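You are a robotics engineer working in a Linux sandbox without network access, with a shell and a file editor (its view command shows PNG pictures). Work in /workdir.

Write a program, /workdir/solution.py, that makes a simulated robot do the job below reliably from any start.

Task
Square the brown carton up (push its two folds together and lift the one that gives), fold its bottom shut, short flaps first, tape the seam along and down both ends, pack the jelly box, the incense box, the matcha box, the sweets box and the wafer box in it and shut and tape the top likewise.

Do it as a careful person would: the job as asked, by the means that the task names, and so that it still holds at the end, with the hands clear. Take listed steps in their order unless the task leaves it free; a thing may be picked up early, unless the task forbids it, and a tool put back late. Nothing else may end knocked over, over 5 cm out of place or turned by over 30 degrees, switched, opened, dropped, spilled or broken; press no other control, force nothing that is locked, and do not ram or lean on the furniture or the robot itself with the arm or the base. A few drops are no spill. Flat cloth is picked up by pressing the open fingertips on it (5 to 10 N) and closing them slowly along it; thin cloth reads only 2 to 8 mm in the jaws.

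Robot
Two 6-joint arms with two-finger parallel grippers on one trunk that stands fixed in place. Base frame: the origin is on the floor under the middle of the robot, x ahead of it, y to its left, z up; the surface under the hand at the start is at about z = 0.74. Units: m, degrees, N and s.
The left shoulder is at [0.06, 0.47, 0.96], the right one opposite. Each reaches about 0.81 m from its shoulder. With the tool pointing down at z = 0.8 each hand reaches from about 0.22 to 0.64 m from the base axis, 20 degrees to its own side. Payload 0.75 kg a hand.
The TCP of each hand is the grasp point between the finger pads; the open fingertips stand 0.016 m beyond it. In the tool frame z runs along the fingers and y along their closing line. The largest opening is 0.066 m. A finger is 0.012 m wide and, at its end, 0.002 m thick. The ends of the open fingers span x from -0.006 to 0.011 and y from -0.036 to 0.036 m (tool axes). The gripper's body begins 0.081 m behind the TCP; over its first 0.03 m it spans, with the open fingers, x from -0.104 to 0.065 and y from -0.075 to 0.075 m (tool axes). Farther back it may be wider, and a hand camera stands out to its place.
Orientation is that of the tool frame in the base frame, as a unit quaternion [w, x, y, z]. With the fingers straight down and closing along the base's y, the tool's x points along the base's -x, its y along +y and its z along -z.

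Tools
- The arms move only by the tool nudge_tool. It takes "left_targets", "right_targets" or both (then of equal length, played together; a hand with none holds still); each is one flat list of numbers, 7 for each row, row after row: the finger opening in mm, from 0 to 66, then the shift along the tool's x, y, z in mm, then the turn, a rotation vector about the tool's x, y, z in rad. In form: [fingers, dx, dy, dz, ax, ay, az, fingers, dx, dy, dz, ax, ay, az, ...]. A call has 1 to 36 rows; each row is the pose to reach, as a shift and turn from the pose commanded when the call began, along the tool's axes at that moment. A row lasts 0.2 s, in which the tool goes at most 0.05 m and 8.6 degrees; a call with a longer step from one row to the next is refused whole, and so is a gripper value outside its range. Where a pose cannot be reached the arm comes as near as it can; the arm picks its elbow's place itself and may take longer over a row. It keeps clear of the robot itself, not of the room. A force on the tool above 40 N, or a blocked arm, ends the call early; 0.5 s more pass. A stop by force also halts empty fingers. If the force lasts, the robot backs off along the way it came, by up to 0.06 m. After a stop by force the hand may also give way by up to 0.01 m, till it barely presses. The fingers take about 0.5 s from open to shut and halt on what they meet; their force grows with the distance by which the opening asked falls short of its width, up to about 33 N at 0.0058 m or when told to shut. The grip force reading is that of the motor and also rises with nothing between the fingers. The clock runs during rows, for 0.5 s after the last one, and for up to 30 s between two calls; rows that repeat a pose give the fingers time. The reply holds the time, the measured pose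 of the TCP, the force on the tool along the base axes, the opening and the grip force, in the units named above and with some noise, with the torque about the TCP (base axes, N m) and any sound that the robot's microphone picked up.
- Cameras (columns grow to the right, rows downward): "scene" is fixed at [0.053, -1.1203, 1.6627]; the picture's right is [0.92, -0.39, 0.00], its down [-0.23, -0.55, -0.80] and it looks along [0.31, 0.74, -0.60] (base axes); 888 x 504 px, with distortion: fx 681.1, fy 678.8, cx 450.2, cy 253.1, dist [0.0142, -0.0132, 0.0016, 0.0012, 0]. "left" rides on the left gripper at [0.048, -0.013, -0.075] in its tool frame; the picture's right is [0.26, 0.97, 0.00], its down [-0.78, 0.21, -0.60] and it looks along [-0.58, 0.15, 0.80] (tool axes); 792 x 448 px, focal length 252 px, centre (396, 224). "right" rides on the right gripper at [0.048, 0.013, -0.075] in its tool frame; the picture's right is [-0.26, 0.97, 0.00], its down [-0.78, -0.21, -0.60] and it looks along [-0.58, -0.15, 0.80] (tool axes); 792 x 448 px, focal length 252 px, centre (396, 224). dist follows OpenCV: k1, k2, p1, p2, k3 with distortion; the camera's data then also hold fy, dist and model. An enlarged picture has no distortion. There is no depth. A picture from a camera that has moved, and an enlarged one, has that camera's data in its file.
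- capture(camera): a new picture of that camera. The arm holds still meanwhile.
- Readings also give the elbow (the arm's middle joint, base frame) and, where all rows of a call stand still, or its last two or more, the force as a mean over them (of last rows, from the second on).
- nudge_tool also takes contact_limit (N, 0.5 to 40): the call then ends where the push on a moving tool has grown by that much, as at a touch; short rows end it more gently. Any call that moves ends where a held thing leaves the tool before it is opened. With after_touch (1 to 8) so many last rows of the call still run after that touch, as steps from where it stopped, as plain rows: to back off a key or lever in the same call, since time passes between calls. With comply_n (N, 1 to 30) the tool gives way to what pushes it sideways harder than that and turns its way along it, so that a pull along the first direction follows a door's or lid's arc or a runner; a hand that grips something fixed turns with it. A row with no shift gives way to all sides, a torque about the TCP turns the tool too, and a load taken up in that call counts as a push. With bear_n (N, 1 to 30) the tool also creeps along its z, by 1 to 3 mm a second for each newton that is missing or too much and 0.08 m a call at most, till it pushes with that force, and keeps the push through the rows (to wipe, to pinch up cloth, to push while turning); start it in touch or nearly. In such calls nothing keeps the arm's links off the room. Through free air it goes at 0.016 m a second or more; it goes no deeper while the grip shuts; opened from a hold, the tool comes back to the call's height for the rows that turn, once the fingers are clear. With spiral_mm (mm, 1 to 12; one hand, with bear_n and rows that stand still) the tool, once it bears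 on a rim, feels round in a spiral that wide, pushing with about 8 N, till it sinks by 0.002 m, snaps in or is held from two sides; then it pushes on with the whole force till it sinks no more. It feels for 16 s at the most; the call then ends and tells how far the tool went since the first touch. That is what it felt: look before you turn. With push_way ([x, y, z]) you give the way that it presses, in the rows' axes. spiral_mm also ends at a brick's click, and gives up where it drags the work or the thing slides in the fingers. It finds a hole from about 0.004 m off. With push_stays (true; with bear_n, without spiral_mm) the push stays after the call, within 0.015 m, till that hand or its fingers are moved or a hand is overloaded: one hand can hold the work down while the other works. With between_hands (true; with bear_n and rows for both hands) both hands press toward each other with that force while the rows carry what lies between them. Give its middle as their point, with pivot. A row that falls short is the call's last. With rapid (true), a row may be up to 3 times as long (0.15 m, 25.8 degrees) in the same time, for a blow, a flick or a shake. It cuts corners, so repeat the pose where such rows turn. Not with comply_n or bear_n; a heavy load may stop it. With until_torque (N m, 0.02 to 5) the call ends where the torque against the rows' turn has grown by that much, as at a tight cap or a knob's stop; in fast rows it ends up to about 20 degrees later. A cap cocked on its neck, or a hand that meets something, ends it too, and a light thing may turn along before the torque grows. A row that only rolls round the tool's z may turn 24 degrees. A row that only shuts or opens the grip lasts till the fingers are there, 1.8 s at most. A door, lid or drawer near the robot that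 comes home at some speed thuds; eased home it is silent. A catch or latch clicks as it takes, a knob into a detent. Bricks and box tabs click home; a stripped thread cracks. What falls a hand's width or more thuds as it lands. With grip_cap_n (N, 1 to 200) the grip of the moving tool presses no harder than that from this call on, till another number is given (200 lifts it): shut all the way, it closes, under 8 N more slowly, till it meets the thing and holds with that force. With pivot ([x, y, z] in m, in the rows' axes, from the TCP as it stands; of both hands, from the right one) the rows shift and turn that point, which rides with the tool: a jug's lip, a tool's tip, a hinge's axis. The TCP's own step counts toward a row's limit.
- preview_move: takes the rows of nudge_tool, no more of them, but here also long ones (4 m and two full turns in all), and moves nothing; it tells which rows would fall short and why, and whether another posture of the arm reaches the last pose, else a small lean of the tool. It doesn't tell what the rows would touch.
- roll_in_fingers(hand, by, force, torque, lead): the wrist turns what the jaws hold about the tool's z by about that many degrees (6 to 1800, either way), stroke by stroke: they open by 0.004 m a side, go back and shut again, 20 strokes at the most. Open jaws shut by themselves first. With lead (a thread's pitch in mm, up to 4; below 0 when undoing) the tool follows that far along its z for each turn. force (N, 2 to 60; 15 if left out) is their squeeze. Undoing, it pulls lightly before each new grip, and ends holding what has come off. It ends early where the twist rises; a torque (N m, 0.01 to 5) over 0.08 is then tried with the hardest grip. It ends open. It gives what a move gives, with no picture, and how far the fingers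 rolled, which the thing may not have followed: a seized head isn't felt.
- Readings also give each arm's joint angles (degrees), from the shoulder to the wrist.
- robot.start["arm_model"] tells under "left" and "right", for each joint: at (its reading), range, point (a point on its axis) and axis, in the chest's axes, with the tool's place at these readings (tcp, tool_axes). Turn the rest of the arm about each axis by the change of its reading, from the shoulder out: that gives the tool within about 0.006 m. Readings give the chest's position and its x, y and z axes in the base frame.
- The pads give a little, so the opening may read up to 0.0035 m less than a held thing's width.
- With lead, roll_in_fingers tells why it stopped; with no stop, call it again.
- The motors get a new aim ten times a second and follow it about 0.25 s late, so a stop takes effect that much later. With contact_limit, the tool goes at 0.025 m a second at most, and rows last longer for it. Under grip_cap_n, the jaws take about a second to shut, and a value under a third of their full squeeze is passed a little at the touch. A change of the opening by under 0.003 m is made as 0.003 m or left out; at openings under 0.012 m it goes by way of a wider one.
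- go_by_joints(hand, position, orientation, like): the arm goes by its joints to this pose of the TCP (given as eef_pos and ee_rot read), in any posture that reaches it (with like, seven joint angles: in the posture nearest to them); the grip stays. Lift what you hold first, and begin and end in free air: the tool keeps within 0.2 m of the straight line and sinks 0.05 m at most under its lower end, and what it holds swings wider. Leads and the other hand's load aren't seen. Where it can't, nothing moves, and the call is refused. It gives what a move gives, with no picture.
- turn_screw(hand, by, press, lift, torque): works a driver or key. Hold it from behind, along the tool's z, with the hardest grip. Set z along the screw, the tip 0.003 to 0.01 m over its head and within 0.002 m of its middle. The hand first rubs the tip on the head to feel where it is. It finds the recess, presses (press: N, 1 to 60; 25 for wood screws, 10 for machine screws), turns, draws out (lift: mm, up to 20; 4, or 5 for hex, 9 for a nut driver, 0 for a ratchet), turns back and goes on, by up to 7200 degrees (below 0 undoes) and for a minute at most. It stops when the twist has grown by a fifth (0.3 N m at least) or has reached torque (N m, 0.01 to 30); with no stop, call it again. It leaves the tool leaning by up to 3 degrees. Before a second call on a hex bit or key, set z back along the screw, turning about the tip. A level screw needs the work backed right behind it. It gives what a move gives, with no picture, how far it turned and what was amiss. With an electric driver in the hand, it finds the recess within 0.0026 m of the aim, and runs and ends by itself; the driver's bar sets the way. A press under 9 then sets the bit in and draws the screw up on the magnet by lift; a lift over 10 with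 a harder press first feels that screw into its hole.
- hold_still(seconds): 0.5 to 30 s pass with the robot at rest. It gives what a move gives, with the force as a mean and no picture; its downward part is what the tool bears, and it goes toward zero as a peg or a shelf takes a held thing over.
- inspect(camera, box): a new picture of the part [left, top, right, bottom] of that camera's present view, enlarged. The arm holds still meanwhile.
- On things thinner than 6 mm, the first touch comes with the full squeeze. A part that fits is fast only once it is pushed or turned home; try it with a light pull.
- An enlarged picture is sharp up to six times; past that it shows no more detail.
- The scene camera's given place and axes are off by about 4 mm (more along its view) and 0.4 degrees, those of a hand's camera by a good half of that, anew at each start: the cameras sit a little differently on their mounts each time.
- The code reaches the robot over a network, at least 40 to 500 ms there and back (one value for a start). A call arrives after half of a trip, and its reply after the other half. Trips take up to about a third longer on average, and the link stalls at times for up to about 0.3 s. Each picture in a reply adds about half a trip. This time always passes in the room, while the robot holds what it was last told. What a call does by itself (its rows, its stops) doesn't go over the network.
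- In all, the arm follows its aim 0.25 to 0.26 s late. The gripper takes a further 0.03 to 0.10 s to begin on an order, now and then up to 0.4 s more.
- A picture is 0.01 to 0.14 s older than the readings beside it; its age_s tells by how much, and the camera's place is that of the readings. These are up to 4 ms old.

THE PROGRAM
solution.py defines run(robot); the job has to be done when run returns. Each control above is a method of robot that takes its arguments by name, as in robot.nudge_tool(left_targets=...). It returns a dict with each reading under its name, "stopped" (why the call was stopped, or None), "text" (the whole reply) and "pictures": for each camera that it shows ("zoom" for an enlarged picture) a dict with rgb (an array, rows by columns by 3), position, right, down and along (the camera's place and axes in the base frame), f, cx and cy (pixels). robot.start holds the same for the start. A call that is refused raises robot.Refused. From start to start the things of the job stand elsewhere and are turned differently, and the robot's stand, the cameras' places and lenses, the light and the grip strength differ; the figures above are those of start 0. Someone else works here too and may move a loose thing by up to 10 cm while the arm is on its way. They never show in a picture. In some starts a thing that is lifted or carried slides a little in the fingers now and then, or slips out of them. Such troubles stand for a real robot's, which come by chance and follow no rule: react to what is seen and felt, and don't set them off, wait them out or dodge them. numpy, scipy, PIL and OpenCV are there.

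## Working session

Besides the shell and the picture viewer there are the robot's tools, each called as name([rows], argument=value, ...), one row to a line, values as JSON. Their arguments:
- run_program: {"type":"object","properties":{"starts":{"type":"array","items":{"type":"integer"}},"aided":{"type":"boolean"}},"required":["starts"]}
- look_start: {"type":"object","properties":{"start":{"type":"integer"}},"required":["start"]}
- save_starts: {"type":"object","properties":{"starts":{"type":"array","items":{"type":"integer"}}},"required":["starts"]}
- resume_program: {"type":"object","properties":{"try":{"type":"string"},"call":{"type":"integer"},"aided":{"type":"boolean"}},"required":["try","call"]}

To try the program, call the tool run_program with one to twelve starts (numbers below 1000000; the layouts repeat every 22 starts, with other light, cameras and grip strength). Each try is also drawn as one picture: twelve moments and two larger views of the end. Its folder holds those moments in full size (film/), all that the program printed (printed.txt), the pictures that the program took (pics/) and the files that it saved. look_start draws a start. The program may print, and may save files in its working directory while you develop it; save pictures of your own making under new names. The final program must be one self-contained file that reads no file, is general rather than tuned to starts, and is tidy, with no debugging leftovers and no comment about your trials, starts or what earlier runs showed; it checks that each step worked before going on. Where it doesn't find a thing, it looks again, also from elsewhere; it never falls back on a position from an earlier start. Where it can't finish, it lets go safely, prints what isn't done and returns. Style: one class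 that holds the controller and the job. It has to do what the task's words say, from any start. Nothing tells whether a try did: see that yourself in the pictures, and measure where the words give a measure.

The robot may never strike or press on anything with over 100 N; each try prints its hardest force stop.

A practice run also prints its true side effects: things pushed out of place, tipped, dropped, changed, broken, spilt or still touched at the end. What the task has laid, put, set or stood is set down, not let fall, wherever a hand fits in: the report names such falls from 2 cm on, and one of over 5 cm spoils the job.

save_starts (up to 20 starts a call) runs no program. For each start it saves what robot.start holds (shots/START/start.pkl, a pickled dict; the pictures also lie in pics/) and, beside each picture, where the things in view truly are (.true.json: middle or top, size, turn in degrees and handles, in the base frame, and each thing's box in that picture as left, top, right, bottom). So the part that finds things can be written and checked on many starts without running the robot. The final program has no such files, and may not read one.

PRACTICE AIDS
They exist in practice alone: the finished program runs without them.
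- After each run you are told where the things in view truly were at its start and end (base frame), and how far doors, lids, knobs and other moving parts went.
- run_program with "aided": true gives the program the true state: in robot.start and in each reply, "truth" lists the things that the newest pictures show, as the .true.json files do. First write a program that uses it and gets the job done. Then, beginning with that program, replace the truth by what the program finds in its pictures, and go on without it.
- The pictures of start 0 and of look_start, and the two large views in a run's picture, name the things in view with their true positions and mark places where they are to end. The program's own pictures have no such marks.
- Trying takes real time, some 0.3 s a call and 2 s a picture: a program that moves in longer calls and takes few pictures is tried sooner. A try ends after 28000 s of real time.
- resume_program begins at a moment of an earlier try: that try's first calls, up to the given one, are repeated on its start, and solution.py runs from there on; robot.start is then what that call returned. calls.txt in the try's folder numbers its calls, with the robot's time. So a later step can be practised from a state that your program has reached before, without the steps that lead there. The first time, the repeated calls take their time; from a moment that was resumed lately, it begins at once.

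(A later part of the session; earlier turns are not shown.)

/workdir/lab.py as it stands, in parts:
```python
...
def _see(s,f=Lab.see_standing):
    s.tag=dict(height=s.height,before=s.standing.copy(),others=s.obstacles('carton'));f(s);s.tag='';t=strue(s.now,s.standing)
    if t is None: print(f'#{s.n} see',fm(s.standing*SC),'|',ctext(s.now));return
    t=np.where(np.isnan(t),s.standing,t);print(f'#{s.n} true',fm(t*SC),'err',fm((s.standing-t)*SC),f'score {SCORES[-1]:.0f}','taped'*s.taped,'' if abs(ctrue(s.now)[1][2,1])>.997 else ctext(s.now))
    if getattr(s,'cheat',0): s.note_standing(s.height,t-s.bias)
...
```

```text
truly, at the end (base frame, m): brown carton middle [0.43, -0.042, 0.866], turned 92.0 degrees; jelly box middle [0.366, 0.209, 0.756], turned -90.0 degrees; brown carton inside top [0.353, -0.044, 0.911], turned 92.0 degrees; incense box middle [0.501, 0.209, 0.754], turned -90.0 degrees; matcha box middle [0.434, 0.211, 0.759], turned 90.0 degrees; sweets box middle [0.297, 0.211, 0.756], turned -90.0 degrees; wafer box middle [0.571, 0.209, 0.758], turned -90.0 degrees; brown carton left bottom flap middle [0.357, -0.152, 0.951], turned to 0.0 degrees (shut 90.0, open 0.0); brown carton back bottom flap middle [0.276, -0.038, 0.955], turned to -1.0 degrees (shut 90.0, open 0.0); brown carton right bottom flap middle [0.35, 0.072, 0.951], turned to -0.0 degrees (shut 90.0, open 0.0); brown carton left wall middle [0.357, -0.152, 0.866], turned to 86.5 degrees (shut 90.0, open 0.0); brown carton front bottom flap middle [0.43, -0.042, 0.955], turned to 0.0 degrees (shut 90.0, open 0.0); brown carton back wall middle [0.276, -0.038, 0.866], turned to 93.5 degrees (shut 90.0, open 0.0); brown carton right wall middle [0.35, 0.072, 0.866], turned to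 86.5 degrees (shut 90.0, open 0.0); brown carton left top flap middle [0.357, -0.152, 0.782], turned to 0.0 degrees (shut 90.0, open 0.0); brown carton back top flap middle [0.276, -0.038, 0.778], turned to -0.5 degrees (shut 90.0, open 0.0)
truly, parts that move: brown carton left bottom flap turns from 90 (shut) to 0 (open) degrees: 0 at the start, 0 to 0 on the way, 0 at the end; brown carton front bottom flap turns from 90 (shut) to 0 (open) degrees: 0 at the start, 0 to 0 on the way, 0 at the end; brown carton back bottom flap turns from 90 (shut) to 0 (open) degrees: 0 at the start, -1 to 1.6 on the way, -1 at the end; brown carton left wall turns from 90 (shut) to 0 (open) degrees: 2 at the start, 2 to 135 on the way, 86.5 at the end; brown carton right bottom flap turns from 90 (shut) to 0 (open) degrees: -0 at the start, -0 to -0 on the way, -0 at the end; brown carton back wall turns from 90 (shut) to 0 (open) degrees: 178 at the start, 45 to 178 on the way, 93.5 at the end; brown carton right wall turns from 90 (shut) to 0 (open) degrees: 2 at the start, 2 to 135 on the way, 86.5 at the end; brown carton left top flap turns from 90 (shut) to 0 (open) degrees: 0 at the start, 0 to 0 on the way, 0 at the end
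TypeError: can't multiply sequence by non-int of type 'numpy.bool' | troubles 0 cpu 90

start 204: the program ran to its end; ended at 692 s after 230 calls; force stops 0; side effects: none; picture: runs/113_start204/film.png
truly, at the start (base frame, m): jelly box middle [0.335, 0.074, 0.756], turned -107.0 degrees; brown carton inside top [0.434, -0.156, 0.818], turned -92.0 degrees; incense box middle [0.573, 0.136, 0.754], turned -24.0 degrees; matcha box middle [0.514, 0.03, 0.759], turned -97.0 degrees; sweets box middle [0.461, 0.161, 0.756], turned 145.0 degrees; wafer box middle [0.622, 0.252, 0.758], turned -85.0 degrees; brown carton back bottom flap middle [0.384, -0.304, 0.751], turned to 0.0 degrees (shut 90.0, open 0.0); brown carton front bottom flap middle [0.389, -0.155, 0.742], turned to 0.0 degrees (shut 90.0, open 0.0); brown carton left bottom flap middle [0.395, -0.12, 0.748], turned to 0.0 degrees (shut 90.0, open 0.0); brown carton right bottom flap middle [0.387, -0.34, 0.744], turned to -0.0 degrees (shut 90.0, open 0.0); brown carton back wall middle [0.473, -0.308, 0.751], turned to 178.0 degrees (shut 90.0, open 0.0); brown carton left wall middle [0.479, -0.123, 0.748], turned to 2.0 degrees (shut 90.0, open 0.0); brown carton right wall middle [0.472, -0.343, 0.744], turned to 2.0 degrees (shut 90.0, open 0.0); brown carton back top flap middle [0.562, -0.311, 0.751], turned to 0.0 degrees (shut 90.0, open 0.0); brown carton front top flap middle [0.567, -0.161, 0.742], turned to 0.0 degrees (shut 90.0, open 0.0); brown carton left top flap middle [0.564, -0.126, 0.748], turned to 0.0 degrees (shut 90.0, open 0.0)
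truly, at the end (base frame, m): brown carton middle [0.431, -0.037, 0.866], turned 92.0 degrees; jelly box middle [0.366, 0.215, 0.756], turned -90.0 degrees; brown carton inside top [0.355, -0.04, 0.911], turned 92.0 degrees; matcha box middle [0.434, 0.211, 0.759], turned 90.0 degrees; sweets box middle [0.297, 0.21, 0.756], turned -90.0 degrees; wafer box middle [0.572, 0.216, 0.758], turned -90.0 degrees; brown carton right bottom flap middle [0.351, 0.076, 0.951], turned to 0.1 degrees (shut 90.0, open 0.0); brown carton left bottom flap middle [0.359, -0.147, 0.951], turned to 0.0 degrees (shut 90.0, open 0.0); brown carton back bottom flap middle [0.277, -0.034, 0.955], turned to -0.6 degrees (shut 90.0, open 0.0); brown carton right wall middle [0.35, 0.076, 0.866], turned to 86.6 degrees (shut 90.0, open 0.0); brown carton left wall middle [0.359, -0.147, 0.866], turned to 86.6 degrees (shut 90.0, open 0.0); brown carton front bottom flap middle [0.431, -0.037, 0.955], turned to 0.2 degrees (shut 90.0, open 0.0); brown carton back wall middle [0.278, -0.034, 0.866], turned to 93.4 degrees (shut 90.0, open 0.0); brown carton right top flap middle [0.351, 0.076, 0.782], turned to -0.0 degrees (shut 90.0, open 0.0); brown carton left top flap middle [0.359, -0.147, 0.782], turned to 0.0 degrees (shut 90.0, open 0.0); brown carton back top flap middle [0.277, -0.034, 0.778], turned to -0.5 degrees (shut 90.0, open 0.0)
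truly, parts that move: brown carton back bottom flap turns from 90 (shut) to 0 (open) degrees: 0 at the start, -0.6 to 1.6 on the way, -0.6 at the end; brown carton front bottom flap turns from 90 (shut) to 0 (open) degrees: 0 at the start, 0 to 0.2 on the way, 0.2 at the end; brown carton left bottom flap turns from 90 (shut) to 0 (open) degrees: 0 at the start, 0 to 0 on the way, 0 at the end; brown carton right bottom flap turns from 90 (shut) to 0 (open) degrees: -0 at the start, -0 to 0.1 on the way, 0.1 at the end; brown carton back wall turns from 90 (shut) to 0 (open) degrees: 178 at the start, 45 to 178 on the way, 93.4 at the end; brown carton left wall turns from 90 (shut) to 0 (open) degrees: 2 at the start, 2 to 135 on the way, 86.6 at the end; brown carton right wall turns from 90 (shut) to 0 (open) degrees: 2 at the start, 2 to 135 on the way, 86.6 at the end; brown carton back top flap turns from 90 (shut) to 0 (open) degrees: 0 at the start, -0.7 to 0 on the way, -0.5 at the end
TypeError: can't multiply sequence by non-int of type 'numpy.bool' | troubles 1 cpu 92

start 205: the program ran to its end; ended at 1043 s after 313 calls; force stops 0; side effects: none; picture: runs/113_start205/film.png
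truly, at the start (base frame, m): brown carton middle [0.448, -0.273, 0.742], turned -87.0 degrees; jelly box middle [0.257, -0.044, 0.756], turned -90.0 degrees; brown carton inside top [0.404, -0.275, 0.818], turned -87.0 degrees; incense box middle [0.347, -0.028, 0.754], turned -35.0 degrees; matcha box middle [0.596, -0.064, 0.759], turned -1.0 degrees; sweets box middle [0.427, 0.125, 0.756], turned 114.0 degrees; wafer box middle [0.563, 0.106, 0.758], turned 0.0 degrees; brown carton left bottom flap middle [0.362, -0.242, 0.748], turned to 0.0 degrees (shut 90.0, open 0.0); brown carton front bottom flap middle [0.359, -0.277, 0.742], turned to 0.0 degrees (shut 90.0, open 0.0); brown carton left wall middle [0.446, -0.238, 0.748], turned to 2.0 degrees (shut 90.0, open 0.0); brown carton back bottom flap middle [0.367, -0.427, 0.751], turned to 0.0 degrees (shut 90.0, open 0.0); brown carton left top flap middle [0.531, -0.233, 0.748], turned to 0.0 degrees (shut 90.0, open 0.0); brown carton back wall middle [0.456, -0.422, 0.751], turned to 178.0 degrees (shut 90.0, open 0.0); brown carton front top flap middle [0.537, -0.268, 0.742], turned to 0.0 degrees (shut 90.0, open 0.0); brown carton back top flap middle [0.544, -0.418, 0.751], turned to 0.0 degrees (shut 90.0, open 0.0)
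truly, at the end (base frame, m): brown carton middle [0.433, -0.038, 0.866], turned 91.0 degrees; jelly box middle [0.366, 0.215, 0.756], turned 90.0 degrees; brown carton inside top [0.356, -0.039, 0.911], turned 91.0 degrees; incense box middle [0.501, 0.216, 0.754], turned 91.0 degrees; matcha box middle [0.433, 0.215, 0.759], turned 90.0 degrees; sweets box middle [0.296, 0.213, 0.756], turned -90.0 degrees; wafer box middle [0.569, 0.217, 0.758], turned -90.0 degrees; brown carton right bottom flap middle [0.355, 0.076, 0.951], turned to -0.0 degrees (shut 90.0, open 0.0); brown carton back bottom flap middle [0.279, -0.034, 0.955], turned to -0.5 degrees (shut 90.0, open 0.0); brown carton left bottom flap middle [0.357, -0.148, 0.951], turned to 0.0 degrees (shut 90.0, open 0.0); brown carton front bottom flap middle [0.433, -0.038, 0.955], turned to 0.0 degrees (shut 90.0, open 0.0); brown carton right wall middle [0.355, 0.076, 0.866], turned to 87.9 degrees (shut 90.0, open 0.0); brown carton left wall middle [0.357, -0.148, 0.866], turned to 87.9 degrees (shut 90.0, open 0.0); brown carton back wall middle [0.279, -0.034, 0.866], turned to 92.1 degrees (shut 90.0, open 0.0); brown carton right top flap middle [0.355, 0.076, 0.782], turned to -0.0 degrees (shut 90.0, open 0.0); brown carton left top flap middle [0.357, -0.148, 0.782], turned to 0.0 degrees (shut 90.0, open 0.0)
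truly, parts that move: brown carton left bottom flap turns from 90 (shut) to 0 (open) degrees: 0 at the start, 0 to 0 on the way, 0 at the end; brown carton front bottom flap turns from 90 (shut) to 0 (open) degrees: 0 at the start, 0 to 0 on the way, 0 at the end; brown carton left wall turns from 90 (shut) to 0 (open) degrees: 2 at the start, 2 to 135 on the way, 87.9 at the end; brown carton back bottom flap turns from 90 (shut) to 0 (open) degrees: 0 at the start, -0.5 to 1.6 on the way, -0.5 at the end; brown carton left top flap turns from 90 (shut) to 0 (open) degrees: 0 at the start, 0 to 0 on the way, 0 at the end; brown carton back wall turns from 90 (shut) to 0 (open) degrees: 178 at the start, 45 to 178 on the way, 92.1 at the end; brown carton front top flap turns from 90 (shut) to 0 (open) degrees: 0 at the start, 0 to 0.5 on the way, 0.5 at the end; brown carton back top flap turns from 90 (shut) to 0 (open) degrees: 0 at the start, -0.7 to 0 on the way, -0.3 at the end
TypeError: can't multiply sequence by non-int of type 'numpy.bool' | troubles 1 cpu 151

start 206: the program ran to its end; ended at 646 s after 218 calls; force stops 0; side effects: none; picture: runs/113_start206/film.png
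truly, at the start (base frame, m): brown carton middle [0.426, -0.128, 0.742], turned -98.0 degrees; jelly box middle [0.347, 0.07, 0.756], turned -83.0 degrees; brown carton inside top [0.382, -0.122, 0.818], turned -98.0 degrees; incense box middle [0.429, 0.1, 0.754], turned -92.0 degrees; matcha box middle [0.618, 0.038, 0.759], turned 87.0 degrees; sweets box middle [0.495, 0.241, 0.756], turned -131.0 degrees; wafer box middle [0.618, 0.15, 0.758], turned 24.0 degrees; brown carton left bottom flap middle [0.347, -0.081, 0.748], turned to 0.0 degrees (shut 90.0, open 0.0); brown carton front bottom flap middle [0.338, -0.116, 0.742], turned to 0.0 degrees (shut 90.0, open 0.0); brown carton left wall middle [0.431, -0.094, 0.748], turned to 2.0 degrees (shut 90.0, open 0.0); brown carton back bottom flap middle [0.317, -0.264, 0.751], turned to 0.0 degrees (shut 90.0, open 0.0); brown carton right bottom flap middle [0.315, -0.299, 0.744], turned to -0.0 degrees (shut 90.0, open 0.0); brown carton left top flap middle [0.515, -0.106, 0.748], turned to 0.0 degrees (shut 90.0, open 0.0); brown carton back wall middle [0.404, -0.277, 0.751], turned to 178.0 degrees (shut 90.0, open 0.0); brown carton right wall middle [0.399, -0.312, 0.744], turned to 2.0 degrees (shut 90.0, open 0.0); brown carton front top flap middle [0.514, -0.141, 0.742], turned to 0.0 degrees (shut 90.0, open 0.0)
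truly, at the end (base frame, m): brown carton middle [0.431, -0.033, 0.866], turned 93.0 degrees; jelly box middle [0.363, 0.216, 0.756], turned 90.0 degrees; brown carton inside top [0.355, -0.037, 0.911], turned 93.0 degrees; incense box middle [0.5, 0.217, 0.754], turned 90.0 degrees; matcha box middle [0.432, 0.216, 0.759], turned 90.0 degrees; sweets box middle [0.295, 0.213, 0.756], turned -90.0 degrees; wafer box middle [0.57, 0.219, 0.758], turned -89.0 degrees; brown carton left bottom flap middle [0.36, -0.144, 0.951], turned to 0.0 degrees (shut 90.0, open 0.0); brown carton right bottom flap middle [0.349, 0.079, 0.951], turned to 0.1 degrees (shut 90.0, open 0.0); brown carton back bottom flap middle [0.277, -0.032, 0.955], turned to -0.8 degrees (shut 90.0, open 0.0); brown carton front bottom flap middle [0.431, -0.033, 0.955], turned to 0.2 degrees (shut 90.0, open 0.0); brown carton right wall middle [0.349, 0.079, 0.866], turned to 86.4 degrees (shut 90.0, open 0.0); brown carton left wall middle [0.36, -0.144, 0.866], turned to 86.4 degrees (shut 90.0, open 0.0); brown carton back wall middle [0.278, -0.032, 0.866], turned to 93.6 degrees (shut 90.0, open 0.0); brown carton right top flap middle [0.349, 0.079, 0.782], turned to -0.0 degrees (shut 90.0, open 0.0); brown carton left top flap middle [0.36, -0.144, 0.782], turned to 0.0 degrees (shut 90.0, open 0.0)
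truly, parts that move: brown carton left bottom flap turns from 90 (shut) to 0 (open) degrees: 0 at the start, 0 to 0 on the way, 0 at the end; brown carton front bottom flap turns from 90 (shut) to 0 (open) degrees: 0 at the start, 0 to 0.2 on the way, 0.2 at the end; brown carton left wall turns from 90 (shut) to 0 (open) degrees: 2 at the start, 2 to 135 on the way, 86.4 at the end; brown carton back bottom flap turns from 90 (shut) to 0 (open) degrees: 0 at the start, -0.8 to 1.6 on the way, -0.8 at the end; brown carton right bottom flap turns from 90 (shut) to 0 (open) degrees: -0 at the start, -0 to 0.1 on the way, 0.1 at the end; brown carton left top flap turns from 90 (shut) to 0 (open) degrees: 0 at the start, 0 to 0 on the way, 0 at the end; brown carton back wall turns from 90 (shut) to 0 (open) degrees: 178 at the start, 45 to 178 on the way, 93.6 at the end; brown carton right wall turns from 90 (shut) to 0 (open) degrees: 2 at the start, 2 to 135 on the way, 86.4 at the end
TypeError: can't multiply sequence by non-int of type 'numpy.bool' | troubles 0 cpu 81

start 207: the program ran to its end; ended at 863 s after 286 calls; force stops 0; side effects: none; picture: runs/113_start207/film.png
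truly, at the start (base frame, m): brown carton middle [0.461, -0.246, 0.742], turned -61.0 degrees; jelly box middle [0.475, 0.129, 0.756], turned -37.0 degrees; brown carton inside top [0.421, -0.268, 0.818], turned -61.0 degrees; incense box middle [0.437, -0.024, 0.754], turned 25.0 degrees; matcha box middle [0.622, -0.152, 0.759], turned 122.0 degrees; sweets box middle [0.339, 0.096, 0.756], turned 9.0 degrees; wafer box middle [0.628, 0.107, 0.758], turned -67.0 degrees; brown carton front bottom flap middle [0.383, -0.289, 0.742], turned to 0.0 degrees (shut 90.0, open 0.0); brown carton left bottom flap middle [0.369, -0.257, 0.748], turned to 0.0 degrees (shut 90.0, open 0.0); brown carton back bottom flap middle [0.455, -0.42, 0.751], turned to 0.0 degrees (shut 90.0, open 0.0); brown carton left wall middle [0.444, -0.215, 0.748], turned to 2.0 degrees (shut 90.0, open 0.0); brown carton back wall middle [0.533, -0.377, 0.751], turned to 178.0 degrees (shut 90.0, open 0.0); brown carton right bottom flap middle [0.476, -0.449, 0.744], turned to -0.0 degrees (shut 90.0, open 0.0); brown carton left top flap middle [0.518, -0.174, 0.748], turned to 0.0 degrees (shut 90.0, open 0.0); brown carton front top flap middle [0.538, -0.203, 0.742], turned to 0.0 degrees (shut 90.0, open 0.0); brown carton back top flap middle [0.611, -0.334, 0.751], turned to 0.0 degrees (shut 90.0, open 0.0)
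truly, at the end (base frame, m): brown carton middle [0.425, -0.038, 0.866], turned 91.0 degrees; brown carton inside top [0.348, -0.04, 0.911], turned 91.0 degrees; incense box middle [0.498, 0.21, 0.754], turned 90.0 degrees; matcha box middle [0.43, 0.209, 0.759], turned -90.0 degrees; wafer box middle [0.566, 0.211, 0.758], turned -90.0 degrees; brown carton right bottom flap middle [0.346, 0.076, 0.951], turned to -0.0 degrees (shut 90.0, open 0.0); brown carton left bottom flap middle [0.351, -0.148, 0.951], turned to 0.0 degrees (shut 90.0, open 0.0); brown carton back bottom flap middle [0.271, -0.034, 0.955], turned to -0.8 degrees (shut 90.0, open 0.0); brown carton left wall middle [0.351, -0.148, 0.866], turned to 87.0 degrees (shut 90.0, open 0.0); brown carton back wall middle [0.272, -0.034, 0.866], turned to 93.0 degrees (shut 90.0, open 0.0); brown carton right wall middle [0.346, 0.076, 0.866], turned to 87.0 degrees (shut 90.0, open 0.0); brown carton front bottom flap middle [0.425, -0.038, 0.955], turned to 0.2 degrees (shut 90.0, open 0.0); brown carton left top flap middle [0.351, -0.148, 0.782], turned to 0.0 degrees (shut 90.0, open 0.0); brown carton back top flap middle [0.271, -0.034, 0.778], turned to -0.4 degrees (shut 90.0, open 0.0); brown carton right top flap middle [0.346, 0.076, 0.782], turned to -0.0 degrees (shut 90.0, open 0.0)
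truly, parts that move: brown carton front bottom flap turns from 90 (shut) to 0 (open) degrees: 0 at the start, 0 to 0.2 on the way, 0.2 at the end; brown carton left bottom flap turns from 90 (shut) to 0 (open) degrees: 0 at the start, 0 to 0 on the way, 0 at the end; brown carton back bottom flap turns from 90 (shut) to 0 (open) degrees: 0 at the start, -0.8 to 1.6 on the way, -0.8 at the end; brown carton left wall turns from 90 (shut) to 0 (open) degrees: 2 at the start, 2 to 135 on the way, 87 at the end; brown carton back wall turns from 90 (shut) to 0 (open) degrees: 178 at the start, 45 to 178 on the way, 93 at the end; brown carton right bottom flap turns from 90 (shut) to 0 (open) degrees: -0 at the start, -0 to -0 on the way, -0 at the end; brown carton left top flap turns from 90 (shut) to 0 (open) degrees: 0 at the start, 0 to 0 on the way, 0 at the end; brown carton front top flap turns from 90 (shut) to 0 (open) degrees: 0 at the start, 0 to 0.4 on the way, 0.4 at the end
TypeError: can't multiply sequence by non-int of type 'numpy.bool' | troubles 0 cpu 117
```

```bash
cd /workdir && tail -8 runs/113_start100/log.txt | cut -c1-160; sed -i "s/'taped'\*s.taped/'taped'*bool(s.taped)/" lab.py; for k in 109 201 204 205; do echo "== $k"; grep -B3 -A3 "^Trouble" runs/113_start$k/log.txt | cut -c1-170; done; grep -h "calibrate" runs/113_*/log.txt | cut -c1-110
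```

```text
             ~~~~^^
  File "/workdir/prog.py", line 1903, in set_up_carton
    return self.see_standing()
           ~~~~~~~~~~~~~~~~~^^
  File "/workdir/lab.py", line 140, in _see
    t=np.where(np.isnan(t),s.standing,t);print(f'#{s.n} true',fm(t*SC),'err',fm((s.standing-t)*SC),f'score {SCORES[-1]:.0f}','taped'*s.taped,'' if abs(ctrue(s.n
                                                                                                                             ~~~~~~~^~~~~~~~
TypeError: can't multiply sequence by non-int of type 'numpy.bool'
== 109
#88 shift_box jelly l 0/0 off 1,-0,0 err 5,-5,-1
#100 shift_box incense l 12/0 off -0,-2,0 err 5,-7,0
#106 shift_box RAISED the left hand cannot reach [0.602 0.136 0.84 ]
Trouble: the left hand cannot reach [0.602 0.136 0.84 ]
#115 find_boxes j:6,-5,-1 i:5,-6,0 m:6,-5,-0 s:5,-7,-1 w:2,-7,-1
#128 shift_box sweets l 24/-0 off 0,-2,-0 err 4,-3,-0
#139 rake_box wafer r pull -5,-40 now 587,-126,-77 err 1,-8,-2
== 201
   !124 stopped in row 4 (right hand): the held thing left the tool; the commanded pose is now the measured one
     q 54,35,81,-4,63,-160 F3,4,-0
#124 shift_box RAISED a move was cut short: stopped in row 4 (right hand): the held thing left the tool; the commanded pose is now the measured one
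Trouble: a move was cut short: stopped in row 4 (right hand): the held thing left the tool; the commanded pose is now the measured one
#137 find_boxes j:3,1,-1 i:1,1,-0 m:2,0,-1 s:-1,1,-0 w:1,0,0
#151 shift_box incense r 0/0 off 2,1,-1 err 5,-3,-1
#164 shift_box incense l 0/0 off -2,2,1 err 2,-2,-0
== 204
   !74 left hand out of reach, approached as far as the arm can: row 1 (row 1: joint 6 at its end (1 is at the shoulder); short by 0.01 m and 1.0 degrees)
     q 40,38,74,-3,69,-175 F-3,2,2
#74 shift_box RAISED a move was cut short: out of reach
Trouble: a move was cut short: out of reach
#86 find_boxes j:2,-3,0 i:2,-3,0 m:-0,-3,0 s:1,-3,-0 w:1,-4,-1
#98 shift_box sweets l 0/0 off -0,-2,0 err 1,-2,0
#110 shift_box incense l 12/-0 off 2,-6,-0 err 1,-3,-0
== 205
   !129 stopped in row 4 (left hand): the held thing left the tool; the commanded pose is now the measured one
     q 61,55,44,-4,82,-157 F1,-1,0
#129 shift_box RAISED a move was cut short: stopped in row 4 (left hand): the held thing left the tool; the commanded pose is now the measured one
Trouble: a move was cut short: stopped in row 4 (left hand): the held thing left the tool; the commanded pose is now the measured one
#164 find_boxes j:1,-2,-1 i:0,-3,0 m:-2,-5,-2 s:2,-3,-1 w:1,-5,0
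#177 shift_box incense l 0/0 off -0,1,0 err 1,-5,-1
#189 shift_box jelly l 12/0 off 0,0,0 err 0,-5,0
#50 calibrate 461.6,-192.6,-91.9,2.0 | root 458,-192 yaw -92.1 +n tilt 0 w 2 
#188 calibrate 413.7,-151.1,-90.7,2.0 | root 411,-151 yaw -90.8 +n tilt 0 w 2 
#49 calibrate 440.5,-229.5,-60.7,2.0 | root 441,-224 yaw -60.3 +n tilt 0 w 2 
#214 calibrate 413.7,-156.6,-90.4,2.0 | root 413,-152 yaw -89.9 +n tilt 0 w 2 
#48 calibrate 406.2,-373.1,-94.6,2.0 | root 405,-370 yaw -94.5 +n tilt 0 w 2 
#209 calibrate 406.9,-155.2,-88.6,2.0 | root 405,-153 yaw -88.5 +n tilt 0 w 2 
#48 calibrate 408.0,-319.3,-57.9,2.0 | root 408,-318 yaw -57.4 +n tilt 0 w 2 
#246 calibrate 416.7,-153.5,-93.2,2.0 | root 415,-152 yaw -92.9 +n tilt 0 w 2 
#47 calibrate 395.5,-303.1,-75.5,2.0 | root 395,-304 yaw -75.7 +n tilt 0 w 2 
#225 calibrate 417.6,-155.7,-91.8,2.0 | root 417,-156 yaw -91.9 +n tilt 0 w 2 
#49 calibrate 501.9,-146.7,-89.9,2.0 | root 500,-148 yaw -90.2 +n tilt 0 w 2 
#187 calibrate 412.5,-149.7,-97.8,2.0 | root 411,-151 yaw -98.0 +n tilt 0 w 2 
#47 calibrate 478.5,-160.8,-92.2,2.0 | root 478,-158 yaw -92.0 +n tilt 0 w 2 
#180 calibrate 410.7,-161.6,-98.6,2.0 | root 411,-159 yaw -98.4 +n tilt 0 w 2 
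#50 calibrate 448.3,-276.8,-87.5,2.0 | root 448,-273 yaw -87.1 +n tilt 0 w 2 
#264 calibrate 413.7,-156.2,-89.8,2.0 | root 413,-152 yaw -89.5 +n tilt 0 w 2 
#46 calibrate 426.8,-133.2,-98.8,2.0 | root 426,-128 yaw -98.3 +n tilt 0 w 2 
#170 calibrate 414.0,-148.2,-100.1,2.0 | root 413,-143 yaw -99.5 +n tilt 0 w 2 
#48 calibrate 465.6,-244.9,-61.0,2.0 | root 461,-246 yaw -61.1 +n tilt 0 w 2 
#236 calibrate 410.4,-154.1,-87.7,2.0 | root 405,-155 yaw -87.9 +n tilt 0 w 2 
```

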